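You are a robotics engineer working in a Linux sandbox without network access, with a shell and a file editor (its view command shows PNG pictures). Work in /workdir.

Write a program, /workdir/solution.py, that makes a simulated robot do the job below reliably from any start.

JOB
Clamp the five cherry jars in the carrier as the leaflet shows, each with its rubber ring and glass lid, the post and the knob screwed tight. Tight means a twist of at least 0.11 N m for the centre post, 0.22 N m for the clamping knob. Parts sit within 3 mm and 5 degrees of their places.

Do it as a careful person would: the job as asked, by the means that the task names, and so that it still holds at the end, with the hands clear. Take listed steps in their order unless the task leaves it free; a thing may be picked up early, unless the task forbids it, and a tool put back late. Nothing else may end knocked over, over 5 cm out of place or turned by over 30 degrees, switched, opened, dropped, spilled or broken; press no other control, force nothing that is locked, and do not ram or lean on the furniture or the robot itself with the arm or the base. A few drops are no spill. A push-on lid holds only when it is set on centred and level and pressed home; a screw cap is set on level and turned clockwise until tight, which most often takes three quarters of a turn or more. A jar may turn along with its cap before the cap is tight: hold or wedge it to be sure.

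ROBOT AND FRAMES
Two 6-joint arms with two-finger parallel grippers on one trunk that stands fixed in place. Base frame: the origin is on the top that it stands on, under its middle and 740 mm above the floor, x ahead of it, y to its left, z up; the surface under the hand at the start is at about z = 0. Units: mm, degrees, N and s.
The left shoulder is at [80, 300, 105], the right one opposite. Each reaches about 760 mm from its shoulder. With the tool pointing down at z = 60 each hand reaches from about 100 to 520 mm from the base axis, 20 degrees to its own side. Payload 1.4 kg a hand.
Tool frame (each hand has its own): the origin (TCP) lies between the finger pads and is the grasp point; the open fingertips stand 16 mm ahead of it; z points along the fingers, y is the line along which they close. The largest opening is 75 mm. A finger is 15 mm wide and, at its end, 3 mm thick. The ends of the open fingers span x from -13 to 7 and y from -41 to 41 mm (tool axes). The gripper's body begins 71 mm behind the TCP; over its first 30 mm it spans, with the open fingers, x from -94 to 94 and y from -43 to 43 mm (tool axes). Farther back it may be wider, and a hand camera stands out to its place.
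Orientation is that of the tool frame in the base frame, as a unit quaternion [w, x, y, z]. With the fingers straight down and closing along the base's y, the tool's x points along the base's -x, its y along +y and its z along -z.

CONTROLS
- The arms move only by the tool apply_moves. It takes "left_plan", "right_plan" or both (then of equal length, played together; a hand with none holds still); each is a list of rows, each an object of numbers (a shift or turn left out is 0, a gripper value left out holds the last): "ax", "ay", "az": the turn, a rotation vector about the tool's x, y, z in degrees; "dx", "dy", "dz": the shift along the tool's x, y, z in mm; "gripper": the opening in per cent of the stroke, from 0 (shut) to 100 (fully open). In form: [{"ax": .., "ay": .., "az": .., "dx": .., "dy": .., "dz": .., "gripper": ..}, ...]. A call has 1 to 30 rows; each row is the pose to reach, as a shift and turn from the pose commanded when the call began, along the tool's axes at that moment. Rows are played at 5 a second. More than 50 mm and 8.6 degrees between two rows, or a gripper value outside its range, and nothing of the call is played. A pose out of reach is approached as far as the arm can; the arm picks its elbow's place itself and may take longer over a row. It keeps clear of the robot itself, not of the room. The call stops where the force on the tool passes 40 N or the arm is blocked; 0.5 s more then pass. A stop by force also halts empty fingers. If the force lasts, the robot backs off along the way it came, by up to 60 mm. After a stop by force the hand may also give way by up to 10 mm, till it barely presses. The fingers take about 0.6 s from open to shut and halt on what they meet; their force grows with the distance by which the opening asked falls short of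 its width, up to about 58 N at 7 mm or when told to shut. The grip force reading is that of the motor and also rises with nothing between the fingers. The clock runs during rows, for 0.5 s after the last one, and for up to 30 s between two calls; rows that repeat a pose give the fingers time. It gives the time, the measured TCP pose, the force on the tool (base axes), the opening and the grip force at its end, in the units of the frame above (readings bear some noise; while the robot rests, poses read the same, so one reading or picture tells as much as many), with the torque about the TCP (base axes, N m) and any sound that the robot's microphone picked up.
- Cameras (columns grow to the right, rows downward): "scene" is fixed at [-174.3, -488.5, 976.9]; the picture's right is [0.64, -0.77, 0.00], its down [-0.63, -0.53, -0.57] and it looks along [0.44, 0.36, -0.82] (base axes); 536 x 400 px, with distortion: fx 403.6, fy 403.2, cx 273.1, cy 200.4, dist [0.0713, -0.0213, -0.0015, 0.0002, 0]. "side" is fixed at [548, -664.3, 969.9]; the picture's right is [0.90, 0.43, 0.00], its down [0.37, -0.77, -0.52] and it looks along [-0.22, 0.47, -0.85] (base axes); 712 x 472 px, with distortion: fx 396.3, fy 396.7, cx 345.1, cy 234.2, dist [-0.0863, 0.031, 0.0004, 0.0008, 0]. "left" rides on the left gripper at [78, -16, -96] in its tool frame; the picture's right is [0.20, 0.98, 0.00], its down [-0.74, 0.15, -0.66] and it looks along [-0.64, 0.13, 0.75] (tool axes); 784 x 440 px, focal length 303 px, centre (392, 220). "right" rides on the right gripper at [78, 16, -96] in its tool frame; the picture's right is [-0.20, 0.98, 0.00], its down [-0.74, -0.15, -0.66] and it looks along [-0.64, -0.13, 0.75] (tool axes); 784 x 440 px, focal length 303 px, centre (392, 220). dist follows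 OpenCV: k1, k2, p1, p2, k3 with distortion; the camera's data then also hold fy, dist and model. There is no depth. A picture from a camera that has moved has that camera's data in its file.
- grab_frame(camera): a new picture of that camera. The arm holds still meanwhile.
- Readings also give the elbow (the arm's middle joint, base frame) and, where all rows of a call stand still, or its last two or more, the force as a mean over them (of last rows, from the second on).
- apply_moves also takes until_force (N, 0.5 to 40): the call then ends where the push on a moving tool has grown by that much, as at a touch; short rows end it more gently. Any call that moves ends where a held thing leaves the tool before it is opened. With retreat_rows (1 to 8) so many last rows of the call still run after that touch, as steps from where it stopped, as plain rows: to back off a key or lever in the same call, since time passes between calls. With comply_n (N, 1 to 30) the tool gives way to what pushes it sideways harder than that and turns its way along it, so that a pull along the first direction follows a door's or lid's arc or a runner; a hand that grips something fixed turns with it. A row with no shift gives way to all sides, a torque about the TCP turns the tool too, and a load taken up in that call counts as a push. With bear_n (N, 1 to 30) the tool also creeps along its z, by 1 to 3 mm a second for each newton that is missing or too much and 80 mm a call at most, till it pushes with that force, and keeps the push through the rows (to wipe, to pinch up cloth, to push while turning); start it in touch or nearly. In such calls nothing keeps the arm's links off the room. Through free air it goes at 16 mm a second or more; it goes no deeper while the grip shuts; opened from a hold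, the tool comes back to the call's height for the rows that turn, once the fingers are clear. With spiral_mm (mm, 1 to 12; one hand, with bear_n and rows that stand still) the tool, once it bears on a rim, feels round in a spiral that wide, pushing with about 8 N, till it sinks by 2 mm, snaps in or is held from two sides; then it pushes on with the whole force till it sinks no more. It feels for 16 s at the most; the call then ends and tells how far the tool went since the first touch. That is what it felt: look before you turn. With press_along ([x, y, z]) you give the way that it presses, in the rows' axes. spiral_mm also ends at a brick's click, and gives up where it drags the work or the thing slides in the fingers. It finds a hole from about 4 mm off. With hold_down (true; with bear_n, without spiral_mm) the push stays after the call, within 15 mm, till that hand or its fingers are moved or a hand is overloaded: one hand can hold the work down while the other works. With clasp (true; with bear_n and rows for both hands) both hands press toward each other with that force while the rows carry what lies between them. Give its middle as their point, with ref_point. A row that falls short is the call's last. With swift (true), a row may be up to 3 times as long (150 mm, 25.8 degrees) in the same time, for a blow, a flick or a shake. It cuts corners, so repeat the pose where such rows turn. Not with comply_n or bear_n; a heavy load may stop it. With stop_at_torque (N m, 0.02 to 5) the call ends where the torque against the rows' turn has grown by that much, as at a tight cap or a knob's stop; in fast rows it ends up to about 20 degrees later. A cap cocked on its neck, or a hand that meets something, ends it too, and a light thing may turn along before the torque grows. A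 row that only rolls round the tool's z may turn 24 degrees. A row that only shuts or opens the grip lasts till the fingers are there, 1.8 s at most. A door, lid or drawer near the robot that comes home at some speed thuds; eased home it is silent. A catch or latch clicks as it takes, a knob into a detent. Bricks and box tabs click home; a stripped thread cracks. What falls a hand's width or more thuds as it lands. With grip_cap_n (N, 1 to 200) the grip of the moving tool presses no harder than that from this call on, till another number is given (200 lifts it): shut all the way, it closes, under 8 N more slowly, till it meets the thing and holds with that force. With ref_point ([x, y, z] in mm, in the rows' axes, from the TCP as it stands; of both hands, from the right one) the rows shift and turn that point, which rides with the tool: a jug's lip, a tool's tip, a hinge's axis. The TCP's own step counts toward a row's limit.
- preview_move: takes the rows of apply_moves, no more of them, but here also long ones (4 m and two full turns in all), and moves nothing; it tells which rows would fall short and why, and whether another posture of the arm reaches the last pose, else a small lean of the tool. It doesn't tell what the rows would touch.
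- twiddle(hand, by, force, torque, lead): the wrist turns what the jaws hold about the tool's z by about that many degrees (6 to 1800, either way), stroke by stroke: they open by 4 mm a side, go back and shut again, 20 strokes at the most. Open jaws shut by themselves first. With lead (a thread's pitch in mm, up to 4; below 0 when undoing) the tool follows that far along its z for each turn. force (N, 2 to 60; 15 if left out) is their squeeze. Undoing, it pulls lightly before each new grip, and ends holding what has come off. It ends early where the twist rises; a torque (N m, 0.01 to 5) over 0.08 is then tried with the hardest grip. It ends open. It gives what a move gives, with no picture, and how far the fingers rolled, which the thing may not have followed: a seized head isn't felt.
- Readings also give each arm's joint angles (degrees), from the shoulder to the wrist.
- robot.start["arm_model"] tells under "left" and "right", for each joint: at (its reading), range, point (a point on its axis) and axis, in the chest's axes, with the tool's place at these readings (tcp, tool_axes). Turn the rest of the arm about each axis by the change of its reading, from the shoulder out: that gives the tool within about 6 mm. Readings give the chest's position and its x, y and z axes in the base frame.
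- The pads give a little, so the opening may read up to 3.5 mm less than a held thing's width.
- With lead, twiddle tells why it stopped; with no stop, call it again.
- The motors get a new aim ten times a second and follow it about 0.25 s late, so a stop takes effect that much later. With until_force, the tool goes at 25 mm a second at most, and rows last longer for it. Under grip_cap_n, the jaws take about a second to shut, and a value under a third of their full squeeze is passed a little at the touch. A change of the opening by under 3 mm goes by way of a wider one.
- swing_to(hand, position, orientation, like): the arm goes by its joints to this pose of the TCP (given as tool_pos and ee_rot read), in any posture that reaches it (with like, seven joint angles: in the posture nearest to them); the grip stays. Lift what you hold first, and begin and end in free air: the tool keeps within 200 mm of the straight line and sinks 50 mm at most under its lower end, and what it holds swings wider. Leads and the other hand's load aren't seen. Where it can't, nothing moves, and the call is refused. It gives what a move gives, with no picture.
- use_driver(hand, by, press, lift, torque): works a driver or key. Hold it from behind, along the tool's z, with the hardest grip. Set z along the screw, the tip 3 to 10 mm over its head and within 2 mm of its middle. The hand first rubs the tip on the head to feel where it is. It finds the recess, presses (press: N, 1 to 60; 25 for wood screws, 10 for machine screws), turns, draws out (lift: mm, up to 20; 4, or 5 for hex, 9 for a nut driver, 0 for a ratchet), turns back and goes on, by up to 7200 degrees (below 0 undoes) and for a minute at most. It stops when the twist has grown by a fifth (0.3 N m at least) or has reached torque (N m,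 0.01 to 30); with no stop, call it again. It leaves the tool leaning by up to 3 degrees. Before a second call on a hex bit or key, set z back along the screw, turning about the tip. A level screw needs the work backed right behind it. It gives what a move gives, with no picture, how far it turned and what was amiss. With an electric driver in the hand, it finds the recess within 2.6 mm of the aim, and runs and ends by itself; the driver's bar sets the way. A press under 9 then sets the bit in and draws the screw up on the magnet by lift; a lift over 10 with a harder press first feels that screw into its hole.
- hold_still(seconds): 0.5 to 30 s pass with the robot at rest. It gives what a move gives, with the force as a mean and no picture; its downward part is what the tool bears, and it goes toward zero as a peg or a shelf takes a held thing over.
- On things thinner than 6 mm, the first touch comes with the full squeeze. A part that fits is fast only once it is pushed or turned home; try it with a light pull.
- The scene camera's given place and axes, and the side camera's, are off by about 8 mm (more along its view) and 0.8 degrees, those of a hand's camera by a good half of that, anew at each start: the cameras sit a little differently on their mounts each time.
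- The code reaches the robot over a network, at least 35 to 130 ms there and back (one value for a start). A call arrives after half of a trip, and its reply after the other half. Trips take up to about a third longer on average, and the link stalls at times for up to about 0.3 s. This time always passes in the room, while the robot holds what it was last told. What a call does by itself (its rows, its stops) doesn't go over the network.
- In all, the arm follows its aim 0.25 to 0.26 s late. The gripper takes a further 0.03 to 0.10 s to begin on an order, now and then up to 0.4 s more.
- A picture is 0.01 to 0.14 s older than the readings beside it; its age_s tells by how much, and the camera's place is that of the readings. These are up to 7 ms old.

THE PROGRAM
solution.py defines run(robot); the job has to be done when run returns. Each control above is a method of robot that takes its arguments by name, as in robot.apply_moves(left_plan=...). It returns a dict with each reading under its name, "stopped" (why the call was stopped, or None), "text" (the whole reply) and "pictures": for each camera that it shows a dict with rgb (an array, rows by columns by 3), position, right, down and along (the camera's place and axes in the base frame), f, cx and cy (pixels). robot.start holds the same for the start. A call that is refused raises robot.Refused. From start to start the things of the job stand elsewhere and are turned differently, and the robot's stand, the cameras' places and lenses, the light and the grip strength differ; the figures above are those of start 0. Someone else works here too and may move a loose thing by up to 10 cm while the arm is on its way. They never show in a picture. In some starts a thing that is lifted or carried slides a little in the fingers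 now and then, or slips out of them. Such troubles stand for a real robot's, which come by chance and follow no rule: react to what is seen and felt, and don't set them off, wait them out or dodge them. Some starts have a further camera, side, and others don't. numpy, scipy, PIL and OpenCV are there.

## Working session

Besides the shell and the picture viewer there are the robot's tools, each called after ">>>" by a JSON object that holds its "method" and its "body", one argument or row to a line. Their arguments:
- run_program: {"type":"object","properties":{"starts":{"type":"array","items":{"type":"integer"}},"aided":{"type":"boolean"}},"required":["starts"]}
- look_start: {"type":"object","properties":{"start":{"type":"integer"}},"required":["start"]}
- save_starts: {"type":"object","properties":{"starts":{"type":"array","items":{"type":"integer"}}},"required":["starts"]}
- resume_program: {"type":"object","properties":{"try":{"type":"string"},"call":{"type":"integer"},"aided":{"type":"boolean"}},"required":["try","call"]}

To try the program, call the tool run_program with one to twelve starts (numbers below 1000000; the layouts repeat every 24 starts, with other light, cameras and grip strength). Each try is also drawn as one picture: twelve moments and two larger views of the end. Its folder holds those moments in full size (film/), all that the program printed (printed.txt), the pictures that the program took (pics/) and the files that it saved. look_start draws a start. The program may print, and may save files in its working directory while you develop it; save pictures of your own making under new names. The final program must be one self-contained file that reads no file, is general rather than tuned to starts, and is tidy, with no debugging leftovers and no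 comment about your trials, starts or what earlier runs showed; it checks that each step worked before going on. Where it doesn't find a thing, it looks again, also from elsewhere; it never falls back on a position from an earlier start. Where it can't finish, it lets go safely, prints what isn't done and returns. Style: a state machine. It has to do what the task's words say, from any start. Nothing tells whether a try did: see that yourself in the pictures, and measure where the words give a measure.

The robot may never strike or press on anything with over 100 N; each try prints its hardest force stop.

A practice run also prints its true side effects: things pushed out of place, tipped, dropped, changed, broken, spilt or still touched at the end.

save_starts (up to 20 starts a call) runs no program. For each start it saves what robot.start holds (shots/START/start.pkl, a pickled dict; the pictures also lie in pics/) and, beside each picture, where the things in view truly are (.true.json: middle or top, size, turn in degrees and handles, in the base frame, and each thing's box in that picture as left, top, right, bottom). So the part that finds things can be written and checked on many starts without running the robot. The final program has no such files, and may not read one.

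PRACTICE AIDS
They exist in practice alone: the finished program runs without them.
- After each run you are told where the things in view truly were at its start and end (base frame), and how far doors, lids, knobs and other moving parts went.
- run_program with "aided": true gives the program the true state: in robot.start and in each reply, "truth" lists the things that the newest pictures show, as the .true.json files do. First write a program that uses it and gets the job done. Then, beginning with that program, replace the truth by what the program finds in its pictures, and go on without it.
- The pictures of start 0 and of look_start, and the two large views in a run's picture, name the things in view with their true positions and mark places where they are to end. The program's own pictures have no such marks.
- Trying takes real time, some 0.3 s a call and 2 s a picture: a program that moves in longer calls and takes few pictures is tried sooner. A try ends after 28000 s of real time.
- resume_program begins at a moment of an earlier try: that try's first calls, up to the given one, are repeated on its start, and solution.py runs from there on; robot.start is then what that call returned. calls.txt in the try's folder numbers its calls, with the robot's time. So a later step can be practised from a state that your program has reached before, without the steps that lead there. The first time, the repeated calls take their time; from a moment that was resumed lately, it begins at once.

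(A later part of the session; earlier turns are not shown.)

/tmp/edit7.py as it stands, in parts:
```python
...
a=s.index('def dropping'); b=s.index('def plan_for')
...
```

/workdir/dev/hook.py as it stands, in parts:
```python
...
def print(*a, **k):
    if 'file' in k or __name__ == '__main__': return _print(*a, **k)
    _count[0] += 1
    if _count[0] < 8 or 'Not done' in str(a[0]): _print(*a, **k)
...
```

>>> {"method": "run_program", "body": {
  "starts": [300,301,302,303,304,305,306,307,308,309,310,311],
  "aided": false
}}

```text
start 300: the program ran to its end; ended at 1430 s after 721 calls; force stops 0; side effects: none; picture: runs/034_start300/film.png
truly, at the start (base frame, mm): jar carrier middle [207.0, -68.0, 11.0], turned -100.0 degrees; cherry jar middle [223.0, 125.0, 38.0], turned -12.0 degrees; rubber ring middle [474.0, 394.0, 18.0], turned -178.0 degrees; glass lid middle [353.0, -452.0, 7.0], turned 7.0 degrees; cherry jar middle [381.0, 205.0, 38.0], turned 37.0 degrees; rubber ring middle [478.0, 314.0, 18.0], turned -178.0 degrees; glass lid middle [253.0, -368.0, 7.0], turned 60.0 degrees; cherry jar middle [260.0, 368.0, 38.0], turned -125.0 degrees; rubber ring middle [481.0, 234.0, 18.0], turned -178.0 degrees; glass lid middle [175.0, -518.0, 7.0], turned -150.0 degrees; cherry jar middle [281.0, 240.0, 38.0], turned 56.0 degrees; rubber ring middle [484.0, 154.0, 18.0], turned -178.0 degrees; glass lid middle [492.0, -69.0, 7.0], turned 63.0 degrees; cherry jar middle [358.0, 399.0, 38.0], turned -174.0 degrees; rubber ring middle [487.0, 74.0, 18.0], turned -178.0 degrees; glass lid middle [337.0, -545.0, 7.0], turned 34.0 degrees
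truly, at the end (base frame, mm): jar carrier middle [207.0, -68.0, 11.0], turned -100.0 degrees; cherry jar middle [238.0, -10.0, 46.0], turned 151.0 degrees; rubber ring middle [217.0, -140.0, 75.0], turned -82.0 degrees; glass lid middle [163.0, -20.0, 83.0], turned 77.0 degrees; cherry jar middle [216.0, -135.0, 45.0], turned -46.0 degrees; rubber ring middle [143.0, -100.0, 75.0], turned -154.0 degrees; glass lid middle [238.0, -10.0, 83.0], turned 165.0 degrees; cherry jar middle [163.0, -21.0, 46.0], turned 41.0 degrees; rubber ring middle [160.0, -18.0, 75.0], turned 133.0 degrees; glass lid middle [148.0, -98.0, 83.0], turned 156.0 degrees; cherry jar middle [148.0, -97.0, 45.0], turned -33.0 degrees; rubber ring middle [241.0, -6.0, 75.0], turned 64.0 degrees; glass lid middle [273.0, -79.0, 83.0], turned -84.0 degrees; cherry jar middle [273.0, -80.0, 46.0], turned 118.0 degrees; rubber ring middle [278.0, -82.0, 75.0], turned -9.0 degrees; glass lid middle [216.0, -136.0, 83.0], turned 103.0 degrees

start 301: the program ran to its end; ended at 1621 s after 825 calls; force stops 0; side effects: none; picture: runs/034_start301/film.png
truly, at the start (base frame, mm): jar carrier middle [258.0, -276.0, 11.0], turned -96.0 degrees; cherry jar middle [278.0, 11.0, 38.0], turned 148.0 degrees; rubber ring middle [413.0, 145.0, 18.0], turned -179.0 degrees; glass lid middle [194.0, -471.0, 7.0], turned -114.0 degrees; cherry jar middle [112.0, -102.0, 38.0], turned 98.0 degrees; rubber ring middle [415.0, 65.0, 18.0], turned -179.0 degrees; glass lid middle [304.0, -558.0, 7.0], turned -85.0 degrees; cherry jar middle [174.0, 12.0, 38.0], turned 105.0 degrees; rubber ring middle [417.0, -15.0, 18.0], turned -179.0 degrees; glass lid middle [142.0, -726.0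, 7.0], turned 69.0 degrees; cherry jar middle [267.0, 191.0, 38.0], turned -89.0 degrees; rubber ring middle [419.0, -95.0, 18.0], turned -179.0 degrees; glass lid middle [2.0, -478.0, 7.0], turned 90.0 degrees; cherry jar middle [532.0, 13.0, 38.0], turned 141.0 degrees; rubber ring middle [421.0, -175.0, 18.0], turned -179.0 degrees; glass lid middle [244.0, -656.0, 7.0], turned 179.0 degrees
truly, at the end (base frame, mm): jar carrier middle [258.0, -276.0, 11.0], turned -96.0 degrees; cherry jar middle [322.0, -284.0, 46.0], turned -67.0 degrees; rubber ring middle [327.0, -284.0, 75.0], turned -7.0 degrees; glass lid middle [200.0, -309.0, 83.0], turned -62.0 degrees; cherry jar middle [200.0, -310.0, 45.0], turned 63.0 degrees; rubber ring middle [287.0, -211.0, 75.0], turned 68.0 degrees; glass lid middle [284.0, -216.0, 83.0], turned 103.0 degrees; cherry jar middle [208.0, -233.0, 45.0], turned 20.0 degrees; rubber ring middle [272.0, -346.0, 75.0], turned -79.0 degrees; glass lid middle [271.0, -341.0, 83.0], turned 168.0 degrees; cherry jar middle [284.0, -216.0, 46.0], turned -31.0 degrees; rubber ring middle [196.0, -311.0, 75.0], turned -149.0 degrees; glass lid middle [209.0, -233.0, 83.0], turned 6.0 degrees; cherry jar middle [272.0, -342.0, 46.0], turned -131.0 degrees; rubber ring middle [206.0, -230.0, 75.0], turned 139.0 degrees; glass lid middle [323.0, -283.0, 83.0], turned 130.0 degrees
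Trouble in the step 'grasp': stopped in row 5 (right hand): the held thing left the tool; the commanded pose is now the measured one

start 302: the program ran to its end; ended at 1620 s after 840 calls; force stops 0; side effects: none; picture: runs/034_start302/film.png
truly, at the start (base frame, mm): jar carrier middle [277.0, -303.0, 11.0], turned 178.0 degrees; cherry jar middle [199.0, -44.0, 38.0], turned 74.0 degrees; rubber ring middle [466.0, 102.0, 18.0], turned -175.0 degrees; glass lid middle [29.0, -661.0, 7.0], turned 43.0 degrees; cherry jar middle [368.0, 36.0, 38.0], turned -130.0 degrees; rubber ring middle [473.0, 22.0, 18.0], turned -175.0 degrees; glass lid middle [318.0, -738.0, 7.0], turned -165.0 degrees; cherry jar middle [618.0, -33.0, 38.0], turned -90.0 degrees; rubber ring middle [480.0, -57.0, 18.0], turned -175.0 degrees; glass lid middle [288.0, -620.0, 7.0], turned 88.0 degrees; cherry jar middle [294.0, -81.0, 38.0], turned -96.0 degrees; rubber ring middle [487.0, -137.0, 18.0], turned -175.0 degrees; glass lid middle [419.0, -475.0, 7.0], turned -156.0 degrees; cherry jar middle [225.0, 73.0, 38.0], turned -41.0 degrees; rubber ring middle [494.0, -217.0, 18.0], turned -175.0 degrees; glass lid middle [92.0, -478.0, 7.0], turned 109.0 degrees
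truly, at the end (base frame, mm): jar carrier middle [277.0, -303.0, 11.0], turned 178.0 degrees; cherry jar middle [213.0, -320.0, 45.0], turned 152.0 degrees; rubber ring middle [342.0, -328.0, 75.0], turned -20.0 degrees; glass lid middle [213.0, -320.0, 83.0], turned -176.0 degrees; cherry jar middle [240.0, -250.0, 46.0], turned -86.0 degrees; rubber ring middle [320.0, -248.0, 75.0], turned 52.0 degrees; glass lid middle [276.0, -368.0, 83.0], turned 35.0 degrees; cherry jar middle [317.0, -252.0, 46.0], turned -120.0 degrees; rubber ring middle [276.0, -373.0, 75.0], turned -92.0 degrees; glass lid middle [318.0, -252.0, 83.0], turned 160.0 degrees; cherry jar middle [337.0, -327.0, 46.0], turned -103.0 degrees; rubber ring middle [238.0, -245.0, 75.0], turned 126.0 degrees; glass lid middle [240.0, -249.0, 83.0], turned 89.0 degrees; cherry jar middle [275.0, -368.0, 45.0], turned 53.0 degrees; rubber ring middle [208.0, -322.0, 75.0], turned -166.0 degrees; glass lid middle [338.0, -328.0, 83.0], turned 108.0 degrees
Trouble in the step 'carry': stopped in row 11 (left hand): the held thing left the tool; the commanded pose is now the measured one
Trouble in the step 'carry': stopped in row 12 (right hand): the held thing left the tool; the commanded pose is now the measured one
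Trouble in the step 'grasp': stopped in row 5 (right hand): the held thing left the tool; the commanded pose is now the measured one

start 303: the program ran to its end; ended at 1577 s after 786 calls; force stops 0; side effects: none; picture: runs/034_start303/film.png
truly, at the start (base frame, mm): jar carrier middle [325.0, -50.0, 11.0], turned -90.0 degrees; cherry jar middle [114.0, 160.0, 38.0], turned 62.0 degrees; rubber ring middle [518.0, 287.0, 18.0], turned 177.0 degrees; glass lid middle [163.0, -258.0, 7.0], turned 86.0 degrees; cherry jar middle [242.0, 384.0, 38.0], turned -60.0 degrees; rubber ring middle [515.0, 207.0, 18.0], turned 177.0 degrees; glass lid middle [188.0, -374.0, 7.0], turned -83.0 degrees; cherry jar middle [289.0, 183.0, 38.0], turned -24.0 degrees; rubber ring middle [511.0, 127.0, 18.0], turned 177.0 degrees; glass lid middle [319.0, -387.0, 7.0], turned 14.0 degrees; cherry jar middle [361.0, 346.0, 38.0], turned -85.0 degrees; rubber ring middle [507.0, 48.0, 18.0], turned 177.0 degrees; glass lid middle [499.0, -173.0, 7.0], turned 160.0 degrees; cherry jar middle [151.0, -27.0, 38.0], turned -86.0 degrees; rubber ring middle [504.0, -32.0, 18.0], turned 177.0 degrees; glass lid middle [168.0, -117.0, 7.0], turned -90.0 degrees
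truly, at the end (base frame, mm): jar carrier middle [325.0, -49.0, 11.0], turned -91.0 degrees; cherry jar middle [344.0, -111.0, 45.0], turned 149.0 degrees; rubber ring middle [269.0, -8.0, 75.0], turned 144.0 degrees; glass lid middle [273.0, -10.0, 83.0], turned -116.0 degrees; cherry jar middle [390.0, -50.0, 45.0], turned -148.0 degrees; rubber ring middle [268.0, -92.0, 75.0], turned -147.0 degrees; glass lid middle [391.0, -51.0, 83.0], turned -19.0 degrees; cherry jar middle [346.0, 12.0, 46.0], turned -2.0 degrees; rubber ring middle [349.0, 18.0, 75.0], turned 70.0 degrees; glass lid middle [272.0, -88.0, 83.0], turned 13.0 degrees; cherry jar middle [273.0, -10.0, 46.0], turned -159.0 degrees; rubber ring middle [396.0, -50.0, 75.0], turned -1.0 degrees; glass lid middle [344.0, -111.0, 83.0], turned -35.0 degrees; cherry jar middle [272.0, -88.0, 46.0], turned 6.0 degrees; rubber ring middle [347.0, -116.0, 75.0], turned -72.0 degrees; glass lid middle [347.0, 12.0, 83.0], turned -177.0 degrees
Trouble in the step 'carry': stopped in row 5 (left hand): the held thing left the tool; the commanded pose is now the measured one
Trouble in the step 'grasp': the hand does not get to the ring

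start 304: the program ran to its end; ended at 1581 s after 791 calls; force stops 0; side effects: none; picture: runs/034_start304/film.png
truly, at the start (base frame, mm): jar carrier middle [325.0, 50.0, 11.0], turned -90.0 degrees; cherry jar middle [295.0, 272.0, 38.0], turned 144.0 degrees; rubber ring middle [495.0, 407.0, 18.0], turned -180.0 degrees; glass lid middle [146.0, -86.0, 7.0], turned 108.0 degrees; cherry jar middle [364.0, 524.0, 38.0], turned -117.0 degrees; rubber ring middle [495.0, 327.0, 18.0], turned -180.0 degrees; glass lid middle [143.0, 94.0, 7.0], turned 68.0 degrees; cherry jar middle [354.0, 379.0, 38.0], turned -175.0 degrees; rubber ring middle [495.0, 247.0, 18.0], turned -180.0 degrees; glass lid middle [227.0, -307.0, 7.0], turned 16.0 degrees; cherry jar middle [261.0, 434.0, 38.0], turned -106.0 degrees; rubber ring middle [495.0, 167.0, 18.0], turned -180.0 degrees; glass lid middle [149.0, -195.0, 7.0], turned -26.0 degrees; cherry jar middle [178.0, 350.0, 38.0], turned 91.0 degrees; rubber ring middle [496.0, 87.0, 18.0], turned -180.0 degrees; glass lid middle [275.0, -408.0, 7.0], turned 5.0 degrees
truly, at the end (base frame, mm): jar carrier middle [325.0, 50.0, 11.0], turned -90.0 degrees; cherry jar middle [270.0, 88.0, 46.0], turned 58.0 degrees; rubber ring middle [266.0, 10.0, 75.0], turned -143.0 degrees; glass lid middle [343.0, -12.0, 83.0], turned 158.0 degrees; cherry jar middle [391.0, 49.0, 46.0], turned -2.0 degrees; rubber ring middle [267.0, 90.0, 75.0], turned 144.0 degrees; glass lid middle [391.0, 48.0, 83.0], turned -141.0 degrees; cherry jar middle [344.0, -12.0, 45.0], turned 118.0 degrees; rubber ring middle [349.0, 116.0, 75.0], turned 72.0 degrees; glass lid middle [271.0, 13.0, 83.0], turned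 95.0 degrees; cherry jar middle [271.0, 12.0, 45.0], turned 68.0 degrees; rubber ring middle [346.0, -18.0, 75.0], turned -72.0 degrees; glass lid middle [347.0, 113.0, 83.0], turned 162.0 degrees; cherry jar middle [346.0, 112.0, 46.0], turned 98.0 degrees; rubber ring middle [396.0, 48.0, 75.0], turned -1.0 degrees; glass lid middle [271.0, 88.0, 83.0], turned -175.0 degrees

start 305: the program ran to its end; ended at 1498 s after 775 calls; force stops 0; side effects: none; picture: runs/034_start305/film.png
truly, at the start (base frame, mm): jar carrier middle [325.0, 50.0, 11.0], turned -90.0 degrees; cherry jar middle [187.0, 238.0, 38.0], turned 96.0 degrees; rubber ring middle [480.0, 460.0, 18.0], turned -179.0 degrees; glass lid middle [269.0, -161.0, 7.0], turned -89.0 degrees; cherry jar middle [258.0, 512.0, 38.0], turned -149.0 degrees; rubber ring middle [481.0, 380.0, 18.0], turned -179.0 degrees; glass lid middle [129.0, 88.0, 7.0], turned 175.0 degrees; cherry jar middle [607.0, 477.0, 38.0], turned -156.0 degrees; rubber ring middle [482.0, 300.0, 18.0], turned -179.0 degrees; glass lid middle [69.0, -134.0, 7.0], turned 83.0 degrees; cherry jar middle [338.0, 266.0, 38.0], turned -6.0 degrees; rubber ring middle [483.0, 220.0, 18.0], turned -179.0 degrees; glass lid middle [497.0, 21.0, 7.0], turned -143.0 degrees; cherry jar middle [274.0, 373.0, 38.0], turned 54.0 degrees; rubber ring middle [484.0, 140.0, 18.0], turned -179.0 degrees; glass lid middle [358.0, -382.0, 7.0], turned 36.0 degrees
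truly, at the end (base frame, mm): jar carrier middle [325.0, 50.0, 11.0], turned -90.0 degrees; cherry jar middle [345.0, 112.0, 46.0], turned 169.0 degrees; rubber ring middle [268.0, 8.0, 75.0], turned -144.0 degrees; glass lid middle [346.0, -11.0, 83.0], turned -118.0 degrees; cherry jar middle [345.0, -12.0, 45.0], turned 75.0 degrees; rubber ring middle [268.0, 91.0, 75.0], turned 145.0 degrees; glass lid middle [391.0, 52.0, 83.0], turned -99.0 degrees; cherry jar middle [273.0, 12.0, 45.0], turned 103.0 degrees; rubber ring middle [347.0, 118.0, 75.0], turned 73.0 degrees; glass lid middle [273.0, 11.0, 83.0], turned -10.0 degrees; cherry jar middle [272.0, 89.0, 46.0], turned -109.0 degrees; rubber ring middle [347.0, -17.0, 75.0], turned -72.0 degrees; glass lid middle [345.0, 113.0, 83.0], turned -150.0 degrees; cherry jar middle [390.0, 51.0, 46.0], turned 126.0 degrees; rubber ring middle [394.0, 51.0, 75.0], turned 2.0 degrees; glass lid middle [272.0, 88.0, 83.0], turned -144.0 degrees

start 306: the program ran to its end; ended at 1508 s after 742 calls; force stops 0; side effects: none; picture: runs/034_start306/film.png
truly, at the start (base frame, mm): jar carrier middle [174.0, -127.0, 11.0], turned -95.0 degrees; cherry jar middle [157.0, 113.0, 38.0], turned -136.0 degrees; rubber ring middle [470.0, 281.0, 18.0], turned 178.0 degrees; glass lid middle [450.0, -192.0, 7.0], turned 37.0 degrees; cherry jar middle [184.0, 240.0, 38.0], turned 122.0 degrees; rubber ring middle [468.0, 201.0, 18.0], turned 178.0 degrees; glass lid middle [215.0, -336.0, 7.0], turned -81.0 degrees; cherry jar middle [289.0, 191.0, 38.0], turned 64.0 degrees; rubber ring middle [466.0, 121.0, 18.0], turned 178.0 degrees; glass lid middle [244.0, -669.0, 7.0], turned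 67.0 degrees; cherry jar middle [358.0, 32.0, 38.0], turned -161.0 degrees; rubber ring middle [464.0, 41.0, 18.0], turned 178.0 degrees; glass lid middle [305.0, -467.0, 7.0], turned 87.0 degrees; cherry jar middle [621.0, 189.0, 38.0], turned 123.0 degrees; rubber ring middle [462.0, -39.0, 18.0], turned 178.0 degrees; glass lid middle [326.0, -298.0, 7.0], turned -75.0 degrees
truly, at the end (base frame, mm): jar carrier middle [174.0, -127.0, 11.0], turned -95.0 degrees; cherry jar middle [119.0, -161.0, 45.0], turned -142.0 degrees; rubber ring middle [121.0, -83.0, 75.0], turned 140.0 degrees; glass lid middle [200.0, -67.0, 83.0], turned -11.0 degrees; cherry jar middle [125.0, -85.0, 46.0], turned -71.0 degrees; rubber ring middle [243.0, -134.0, 75.0], turned -5.0 degrees; glass lid middle [124.0, -85.0, 83.0], turned 14.0 degrees; cherry jar middle [200.0, -67.0, 46.0], turned 80.0 degrees; rubber ring middle [202.0, -63.0, 75.0], turned 67.0 degrees; glass lid middle [239.0, -133.0, 83.0], turned -125.0 degrees; cherry jar middle [188.0, -192.0, 45.0], turned -121.0 degrees; rubber ring middle [190.0, -197.0, 75.0], turned -77.0 degrees; glass lid middle [187.0, -192.0, 83.0], turned 175.0 degrees; cherry jar middle [239.0, -133.0, 46.0], turned 31.0 degrees; rubber ring middle [115.0, -163.0, 75.0], turned -148.0 degrees; glass lid middle [118.0, -162.0, 83.0], turned -58.0 degrees

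start 307: the program ran to its end; ended at 1681 s after 825 calls; force stops 0; side effects: none; picture: runs/034_start307/film.png
truly, at the start (base frame, mm): jar carrier middle [325.0, 150.0, 11.0], turned -90.0 degrees; cherry jar middle [352.0, 547.0, 38.0], turned 151.0 degrees; rubber ring middle [479.0, 545.0, 18.0], turned 180.0 degrees; glass lid middle [147.0, 157.0, 7.0], turned 99.0 degrees; cherry jar middle [266.0, 353.0, 38.0], turned 89.0 degrees; rubber ring middle [479.0, 465.0, 18.0], turned 180.0 degrees; glass lid middle [242.0, -182.0, 7.0], turned -50.0 degrees; cherry jar middle [80.0, 468.0, 38.0], turned -61.0 degrees; rubber ring middle [478.0, 385.0, 18.0], turned 180.0 degrees; glass lid middle [603.0, -231.0, 7.0], turned 176.0 degrees; cherry jar middle [574.0, 432.0, 38.0], turned -33.0 degrees; rubber ring middle [477.0, 305.0, 18.0], turned 180.0 degrees; glass lid middle [261.0, -308.0, 7.0], turned -104.0 degrees; cherry jar middle [373.0, 365.0, 38.0], turned -67.0 degrees; rubber ring middle [477.0, 225.0, 18.0], turned 180.0 degrees; glass lid middle [307.0, -43.0, 7.0], turned 150.0 degrees
truly, at the end (base frame, mm): jar carrier middle [325.0, 150.0, 11.0], turned -90.0 degrees; cherry jar middle [344.0, 88.0, 45.0], turned -122.0 degrees; rubber ring middle [396.0, 148.0, 75.0], turned 0.0 degrees; glass lid middle [345.0, 88.0, 83.0], turned 128.0 degrees; cherry jar middle [270.0, 189.0, 46.0], turned 169.0 degrees; rubber ring middle [346.0, 83.0, 75.0], turned -71.0 degrees; glass lid middle [272.0, 112.0, 83.0], turned 123.0 degrees; cherry jar middle [345.0, 212.0, 46.0], turned -105.0 degrees; rubber ring middle [347.0, 216.0, 75.0], turned 71.0 degrees; glass lid middle [345.0, 212.0, 83.0], turned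 165.0 degrees; cherry jar middle [273.0, 112.0, 45.0], turned 46.0 degrees; rubber ring middle [269.0, 109.0, 75.0], turned -145.0 degrees; glass lid middle [391.0, 149.0, 83.0], turned -32.0 degrees; cherry jar middle [391.0, 150.0, 46.0], turned -60.0 degrees; rubber ring middle [267.0, 191.0, 75.0], turned 144.0 degrees; glass lid middle [271.0, 189.0, 83.0], turned -96.0 degrees
Trouble in the step 'carry': stopped in row 10 (left hand): the held thing left the tool; the commanded pose is now the measured one
Trouble in the step 'carry': stopped in row 8 (left hand): the held thing left the tool; the commanded pose is now the measured one
Trouble in the step 'approach': there is no clear way

start 308: the program ran to its end; ended at 1473 s after 768 calls; force stops 0; side effects: none; picture: runs/034_start308/film.png
truly, at the start (base frame, mm): jar carrier middle [258.0, 135.0, 11.0], turned -171.0 degrees; cherry jar middle [238.0, 379.0, 38.0], turned -82.0 degrees; rubber ring middle [464.0, 564.0, 18.0], turned 177.0 degrees; glass lid middle [203.0, -53.0, 7.0], turned -50.0 degrees; cherry jar middle [645.0, 486.0, 38.0], turned 88.0 degrees; rubber ring middle [460.0, 484.0, 18.0], turned 177.0 degrees; glass lid middle [631.0, -178.0, 7.0], turned -42.0 degrees; cherry jar middle [345.0, 326.0, 38.0], turned 31.0 degrees; rubber ring middle [456.0, 404.0, 18.0], turned 177.0 degrees; glass lid middle [278.0, -169.0, 7.0], turned -143.0 degrees; cherry jar middle [373.0, 620.0, 38.0], turned 77.0 degrees; rubber ring middle [453.0, 324.0, 18.0], turned 177.0 degrees; glass lid middle [285.0, -284.0, 7.0], turned 143.0 degrees; cherry jar middle [361.0, 419.0, 38.0], turned 82.0 degrees; rubber ring middle [449.0, 244.0, 18.0], turned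 177.0 degrees; glass lid middle [38.0, -118.0, 7.0], turned -59.0 degrees
truly, at the end (base frame, mm): jar carrier middle [258.0, 135.0, 11.0], turned -171.0 degrees; cherry jar middle [211.0, 182.0, 45.0], turned -99.0 degrees; rubber ring middle [327.0, 123.0, 75.0], turned -9.0 degrees; glass lid middle [212.0, 182.0, 83.0], turned -59.0 degrees; cherry jar middle [200.0, 106.0, 45.0], turned 99.0 degrees; rubber ring middle [270.0, 65.0, 75.0], turned -81.0 degrees; glass lid middle [201.0, 106.0, 83.0], turned -15.0 degrees; cherry jar middle [322.0, 125.0, 46.0], turned 138.0 degrees; rubber ring middle [291.0, 197.0, 75.0], turned 63.0 degrees; glass lid middle [288.0, 193.0, 83.0], turned 92.0 degrees; cherry jar middle [269.0, 70.0, 46.0], turned 147.0 degrees; rubber ring middle [195.0, 104.0, 75.0], turned -152.0 degrees; glass lid middle [269.0, 70.0, 83.0], turned -126.0 degrees; cherry jar middle [288.0, 194.0, 46.0], turned 15.0 degrees; rubber ring middle [208.0, 185.0, 75.0], turned 134.0 degrees; glass lid middle [322.0, 124.0, 83.0], turned -61.0 degrees

start 309: the program ran to its end; ended at 1473 s after 768 calls; force stops 0; side effects: none; picture: runs/034_start309/film.png
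truly, at the start (base frame, mm): jar carrier middle [297.0, 53.0, 11.0], turned -90.0 degrees; cherry jar middle [275.0, 275.0, 38.0], turned 98.0 degrees; rubber ring middle [448.0, 457.0, 18.0], turned -175.0 degrees; glass lid middle [349.0, -310.0, 7.0], turned 151.0 degrees; cherry jar middle [362.0, 259.0, 38.0], turned -10.0 degrees; rubber ring middle [456.0, 377.0, 18.0], turned -175.0 degrees; glass lid middle [173.0, -387.0, 7.0], turned -74.0 degrees; cherry jar middle [174.0, 304.0, 38.0], turned -169.0 degrees; rubber ring middle [463.0, 297.0, 18.0], turned -175.0 degrees; glass lid middle [237.0, -490.0, 7.0], turned 62.0 degrees; cherry jar middle [580.0, 434.0, 38.0], turned 173.0 degrees; rubber ring middle [471.0, 218.0, 18.0], turned -175.0 degrees; glass lid middle [271.0, -176.0, 7.0], turned 58.0 degrees; cherry jar middle [244.0, 446.0, 38.0], turned -81.0 degrees; rubber ring middle [478.0, 138.0, 18.0], turned -175.0 degrees; glass lid middle [152.0, -174.0, 7.0], turned -64.0 degrees
truly, at the end (base frame, mm): jar carrier middle [297.0, 53.0, 11.0], turned -91.0 degrees; cherry jar middle [319.0, 115.0, 46.0], turned 162.0 degrees; rubber ring middle [240.0, 96.0, 75.0], turned 144.0 degrees; glass lid middle [362.0, 51.0, 83.0], turned -167.0 degrees; cherry jar middle [362.0, 51.0, 46.0], turned 40.0 degrees; rubber ring middle [320.0, 119.0, 75.0], turned 72.0 degrees; glass lid middle [319.0, 114.0, 83.0], turned 155.0 degrees; cherry jar middle [316.0, -9.0, 45.0], turned 31.0 degrees; rubber ring middle [241.0, 11.0, 75.0], turned -144.0 degrees; glass lid middle [243.0, 92.0, 83.0], turned 24.0 degrees; cherry jar middle [244.0, 14.0, 45.0], turned 78.0 degrees; rubber ring middle [318.0, -14.0, 75.0], turned -72.0 degrees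; glass lid middle [317.0, -9.0, 83.0], turned 42.0 degrees; cherry jar middle [243.0, 93.0, 46.0], turned 33.0 degrees; rubber ring middle [366.0, 51.0, 75.0], turned -1.0 degrees; glass lid middle [245.0, 15.0, 83.0], turned -43.0 degrees

start 310: the program ran to its end; ended at 1499 s after 746 calls; force stops 1, the hardest at 45 N; side effects: none; picture: runs/034_start310/film.png
truly, at the start (base frame, mm): jar carrier middle [233.0, 29.0, 11.0], turned 80.0 degrees; cherry jar middle [340.0, 519.0, 38.0], turned 74.0 degrees; rubber ring middle [434.0, 475.0, 18.0], turned -170.0 degrees; glass lid middle [308.0, -332.0, 7.0], turned 150.0 degrees; cherry jar middle [203.0, 378.0, 38.0], turned -47.0 degrees; rubber ring middle [448.0, 396.0, 18.0], turned -170.0 degrees; glass lid middle [428.0, 52.0, 7.0], turned 118.0 degrees; cherry jar middle [115.0, 420.0, 38.0], turned -17.0 degrees; rubber ring middle [463.0, 318.0, 18.0], turned -170.0 degrees; glass lid middle [611.0, -306.0, 7.0], turned 1.0 degrees; cherry jar middle [324.0, 229.0, 38.0], turned -2.0 degrees; rubber ring middle [477.0, 239.0, 18.0], turned -170.0 degrees; glass lid middle [179.0, -136.0, 7.0], turned 178.0 degrees; cherry jar middle [207.0, 203.0, 38.0], turned -148.0 degrees; rubber ring middle [491.0, 160.0, 18.0], turned -170.0 degrees; glass lid middle [261.0, -232.0, 7.0], turned 28.0 degrees
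truly, at the end (base frame, mm): jar carrier middle [242.0, 30.0, 11.0], turned 79.0 degrees; cherry jar middle [210.0, -27.0, 45.0], turned 121.0 degrees; rubber ring middle [289.0, -23.0, 75.0], turned -46.0 degrees; glass lid middle [286.0, -20.0, 83.0], turned 59.0 degrees; cherry jar middle [301.0, 57.0, 46.0], turned 29.0 degrees; rubber ring middle [234.0, 101.0, 75.0], turned 96.0 degrees; glass lid middle [234.0, 97.0, 83.0], turned 6.0 degrees; cherry jar middle [234.0, 97.0, 46.0], turned 16.0 degrees; rubber ring middle [174.0, 44.0, 75.0], turned 169.0 degrees; glass lid middle [301.0, 56.0, 83.0], turned 30.0 degrees; cherry jar middle [287.0, -19.0, 46.0], turned -42.0 degrees; rubber ring middle [305.0, 58.0, 75.0], turned 24.0 degrees; glass lid middle [210.0, -27.0, 83.0], turned 138.0 degrees; cherry jar middle [178.0, 43.0, 45.0], turned 115.0 degrees; rubber ring middle [208.0, -30.0, 75.0], turned -120.0 degrees; glass lid middle [178.0, 42.0, 83.0], turned -98.0 degrees
Trouble in the step 'seat': stopped in row 4 (left hand): the force on the tool passed its limit at 45 N (the readings are from after the stop); the commanded pose is now the measured one
Trouble in the step 'seat': the arm falls short of a pose

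start 311: the program ran to its end; ended at 1712 s after 836 calls; force stops 0; side effects: none; picture: runs/034_start311/film.png
truly, at the start (base frame, mm): jar carrier middle [321.0, -42.0, 11.0], turned -89.0 degrees; cherry jar middle [145.0, -57.0, 38.0], turned 90.0 degrees; rubber ring middle [516.0, 355.0, 18.0], turned 178.0 degrees; glass lid middle [236.0, -217.0, 7.0], turned 146.0 degrees; cherry jar middle [285.0, 182.0, 38.0], turned -133.0 degrees; rubber ring middle [513.0, 275.0, 18.0], turned 178.0 degrees; glass lid middle [394.0, -592.0, 7.0], turned 59.0 degrees; cherry jar middle [186.0, 125.0, 38.0], turned 11.0 degrees; rubber ring middle [510.0, 195.0, 18.0], turned 178.0 degrees; glass lid middle [468.0, -496.0, 7.0], turned -80.0 degrees; cherry jar middle [655.0, 358.0, 38.0], turned 104.0 degrees; rubber ring middle [507.0, 115.0, 18.0], turned 178.0 degrees; glass lid middle [334.0, -251.0, 7.0], turned 102.0 degrees; cherry jar middle [235.0, 303.0, 38.0], turned 30.0 degrees; rubber ring middle [503.0, 35.0, 18.0], turned 178.0 degrees; glass lid middle [182.0, -466.0, 7.0], turned -57.0 degrees
truly, at the end (base frame, mm): jar carrier middle [321.0, -42.0, 11.0], turned -89.0 degrees; cherry jar middle [268.0, -81.0, 45.0], turned -148.0 degrees; rubber ring middle [344.0, -109.0, 75.0], turned -71.0 degrees; glass lid middle [341.0, -104.0, 83.0], turned 119.0 degrees; cherry jar middle [268.0, -4.0, 46.0], turned -170.0 degrees; rubber ring middle [264.0, -83.0, 75.0], turned -144.0 degrees; glass lid middle [268.0, -80.0, 83.0], turned -6.0 degrees; cherry jar middle [339.0, 20.0, 46.0], turned -175.0 degrees; rubber ring middle [264.0, -1.0, 75.0], turned 148.0 degrees; glass lid middle [268.0, -3.0, 83.0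], turned -168.0 degrees; cherry jar middle [342.0, -104.0, 45.0], turned -167.0 degrees; rubber ring middle [341.0, 25.0, 75.0], turned 72.0 degrees; glass lid middle [387.0, -42.0, 83.0], turned 102.0 degrees; cherry jar middle [387.0, -41.0, 46.0], turned -42.0 degrees; rubber ring middle [392.0, -41.0, 75.0], turned 1.0 degrees; glass lid middle [338.0, 21.0, 83.0], turned 102.0 degrees
```

```bash
cd /workdir && ls runs/034_start300 runs/034_start300/film && ls runs/034_start300/pics | tail -5 && tail -12 runs/034_start300/calls.txt | cut -c1-260 && cat runs/034_start310/printed.txt
```

```text
runs/034_start300:
calls.txt
film
film.png
pics
printed.txt
solution.py

runs/034_start300/film:
00_0s.png
01_43s.png
02_112s.png
03_170s.png
04_249s.png
05_357s.png
06_453s.png
07_634s.png
08_884s.png
09_1092s.png
10_1279s.png
11_1430s.png
760_right.png
766_right.json
766_right.png
773_right.json
773_right.png
710 1408.5 s apply_moves
711 1409.6 s apply_moves
712 1409.7 s grab_frame
713 1414.2 s apply_moves
714 1415.4 s apply_moves
715 1416.6 s apply_moves
716 1418.9 s apply_moves
717 1419.9 s apply_moves
718 1420.0 s grab_frame
719 1422.3 s apply_moves
720 1429.1 s apply_moves
721 1430.3 s apply_moves
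Trouble in the step 'seat': stopped in row 4 (left hand): the force on the tool passed its limit at 45 N (the readings are from after the stop); the commanded pose is now the measured one
Trouble in the step 'seat': the arm falls short of a pose
```

View /workdir/runs/034_start310/film.png

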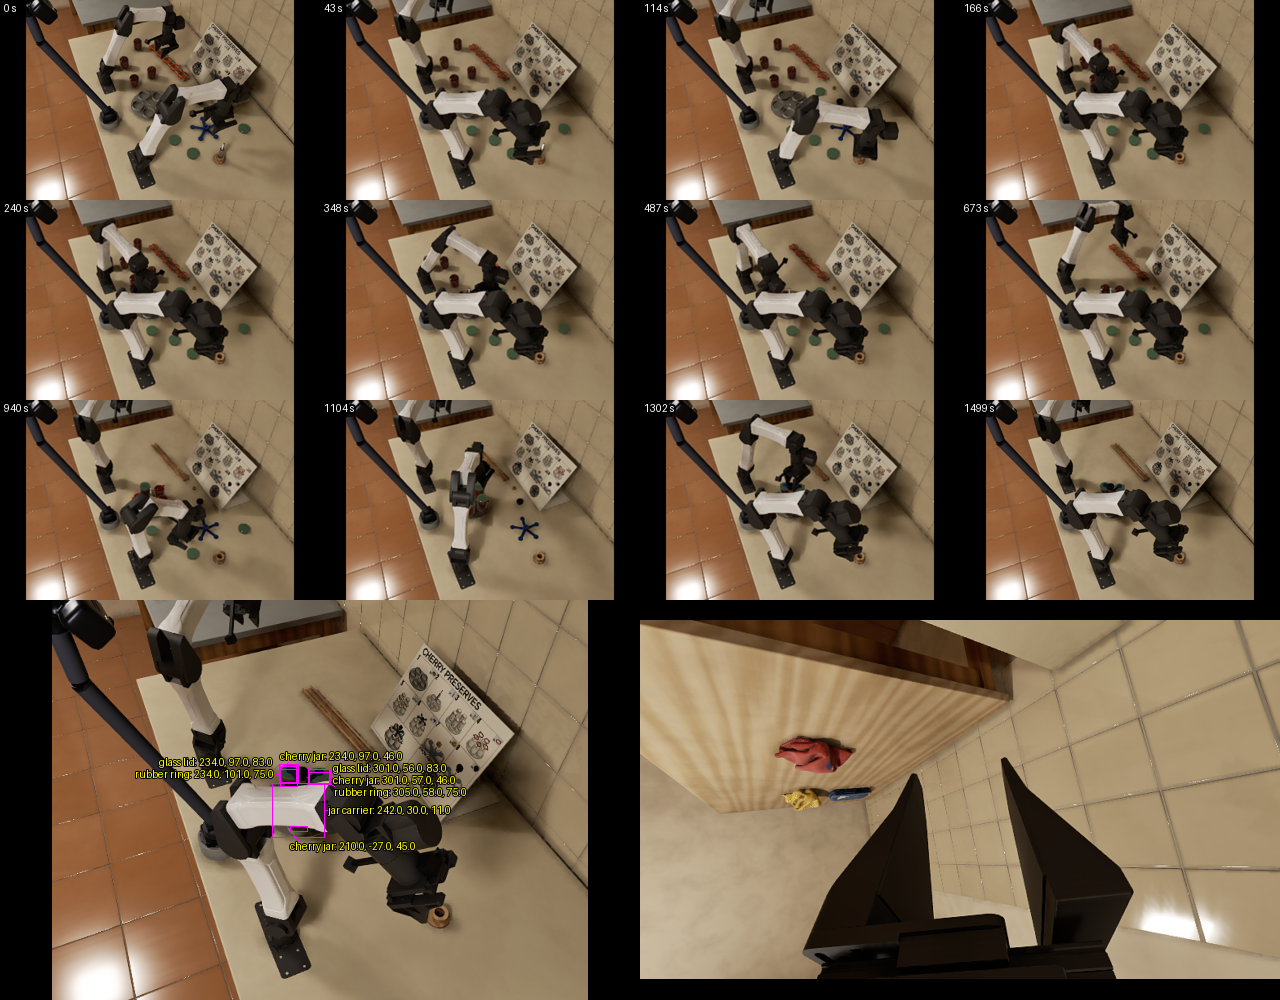

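```bash
cd /workdir && cat > tmp/ends.py <<'E'
import sys,glob,cv2,numpy as np
runs=sorted(glob.glob(f'runs/{sys.argv[1]}_start*'))
ims=[]
for r in runs:
    ps=sorted(p for p in glob.glob(r+'/pics/*.png') if 'left' in p or 'right' in p)
    print(r,len(ps),ps[-3:])
    im=cv2.imread(ps[-1]); im=cv2.resize(im,None,fx=.68,fy=.68,interpolation=cv2.INTER_AREA)
    cv2.putText(im,r.split('start')[1]+' '+ps[-1].split('/')[-1],(5,18),0,.55,(0,255,255),2); ims.append(im)
while len(ims)%3: ims.append(ims[0]*0)
cv2.imwrite('tmp/a.png',np.vstack([np.hstack(ims[i:i+3]) for i in range(0,len(ims),3)]))
E
timeout 100 python tmp/ends.py 034
```

```text
runs/034_start300 243 ['runs/034_start300/pics/760_right.png', 'runs/034_start300/pics/766_right.png', 'runs/034_start300/pics/773_right.png']
runs/034_start301 281 ['runs/034_start301/pics/867_right.png', 'runs/034_start301/pics/873_right.png', 'runs/034_start301/pics/879_right.png']
runs/034_start302 284 ['runs/034_start302/pics/881_right.png', 'runs/034_start302/pics/888_right.png', 'runs/034_start302/pics/894_right.png']
runs/034_start303 268 ['runs/034_start303/pics/827_right.png', 'runs/034_start303/pics/833_right.png', 'runs/034_start303/pics/839_right.png']
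runs/034_start304 262 ['runs/034_start304/pics/834_left.png', 'runs/034_start304/pics/840_left.png', 'runs/034_start304/pics/846_left.png']
runs/034_start305 257 ['runs/034_start305/pics/816_left.png', 'runs/034_start305/pics/822_left.png', 'runs/034_start305/pics/828_left.png']
runs/034_start306 254 ['runs/034_start306/pics/784_right.png', 'runs/034_start306/pics/790_right.png', 'runs/034_start306/pics/796_right.png']
runs/034_start307 290 ['runs/034_start307/pics/871_left.png', 'runs/034_start307/pics/877_left.png', 'runs/034_start307/pics/883_left.png']
runs/034_start308 258 ['runs/034_start308/pics/810_left.png', 'runs/034_start308/pics/816_left.png', 'runs/034_start308/pics/822_left.png']
runs/034_start309 255 ['runs/034_start309/pics/808_left.png', 'runs/034_start309/pics/814_left.png', 'runs/034_start309/pics/820_left.png']
runs/034_start310 256 ['runs/034_start310/pics/788_left.png', 'runs/034_start310/pics/794_left.png', 'runs/034_start310/pics/800_left.png']
runs/034_start311 283 ['runs/034_start311/pics/881_right.png', 'runs/034_start311/pics/887_right.png', 'runs/034_start311/pics/893_right.png']
```

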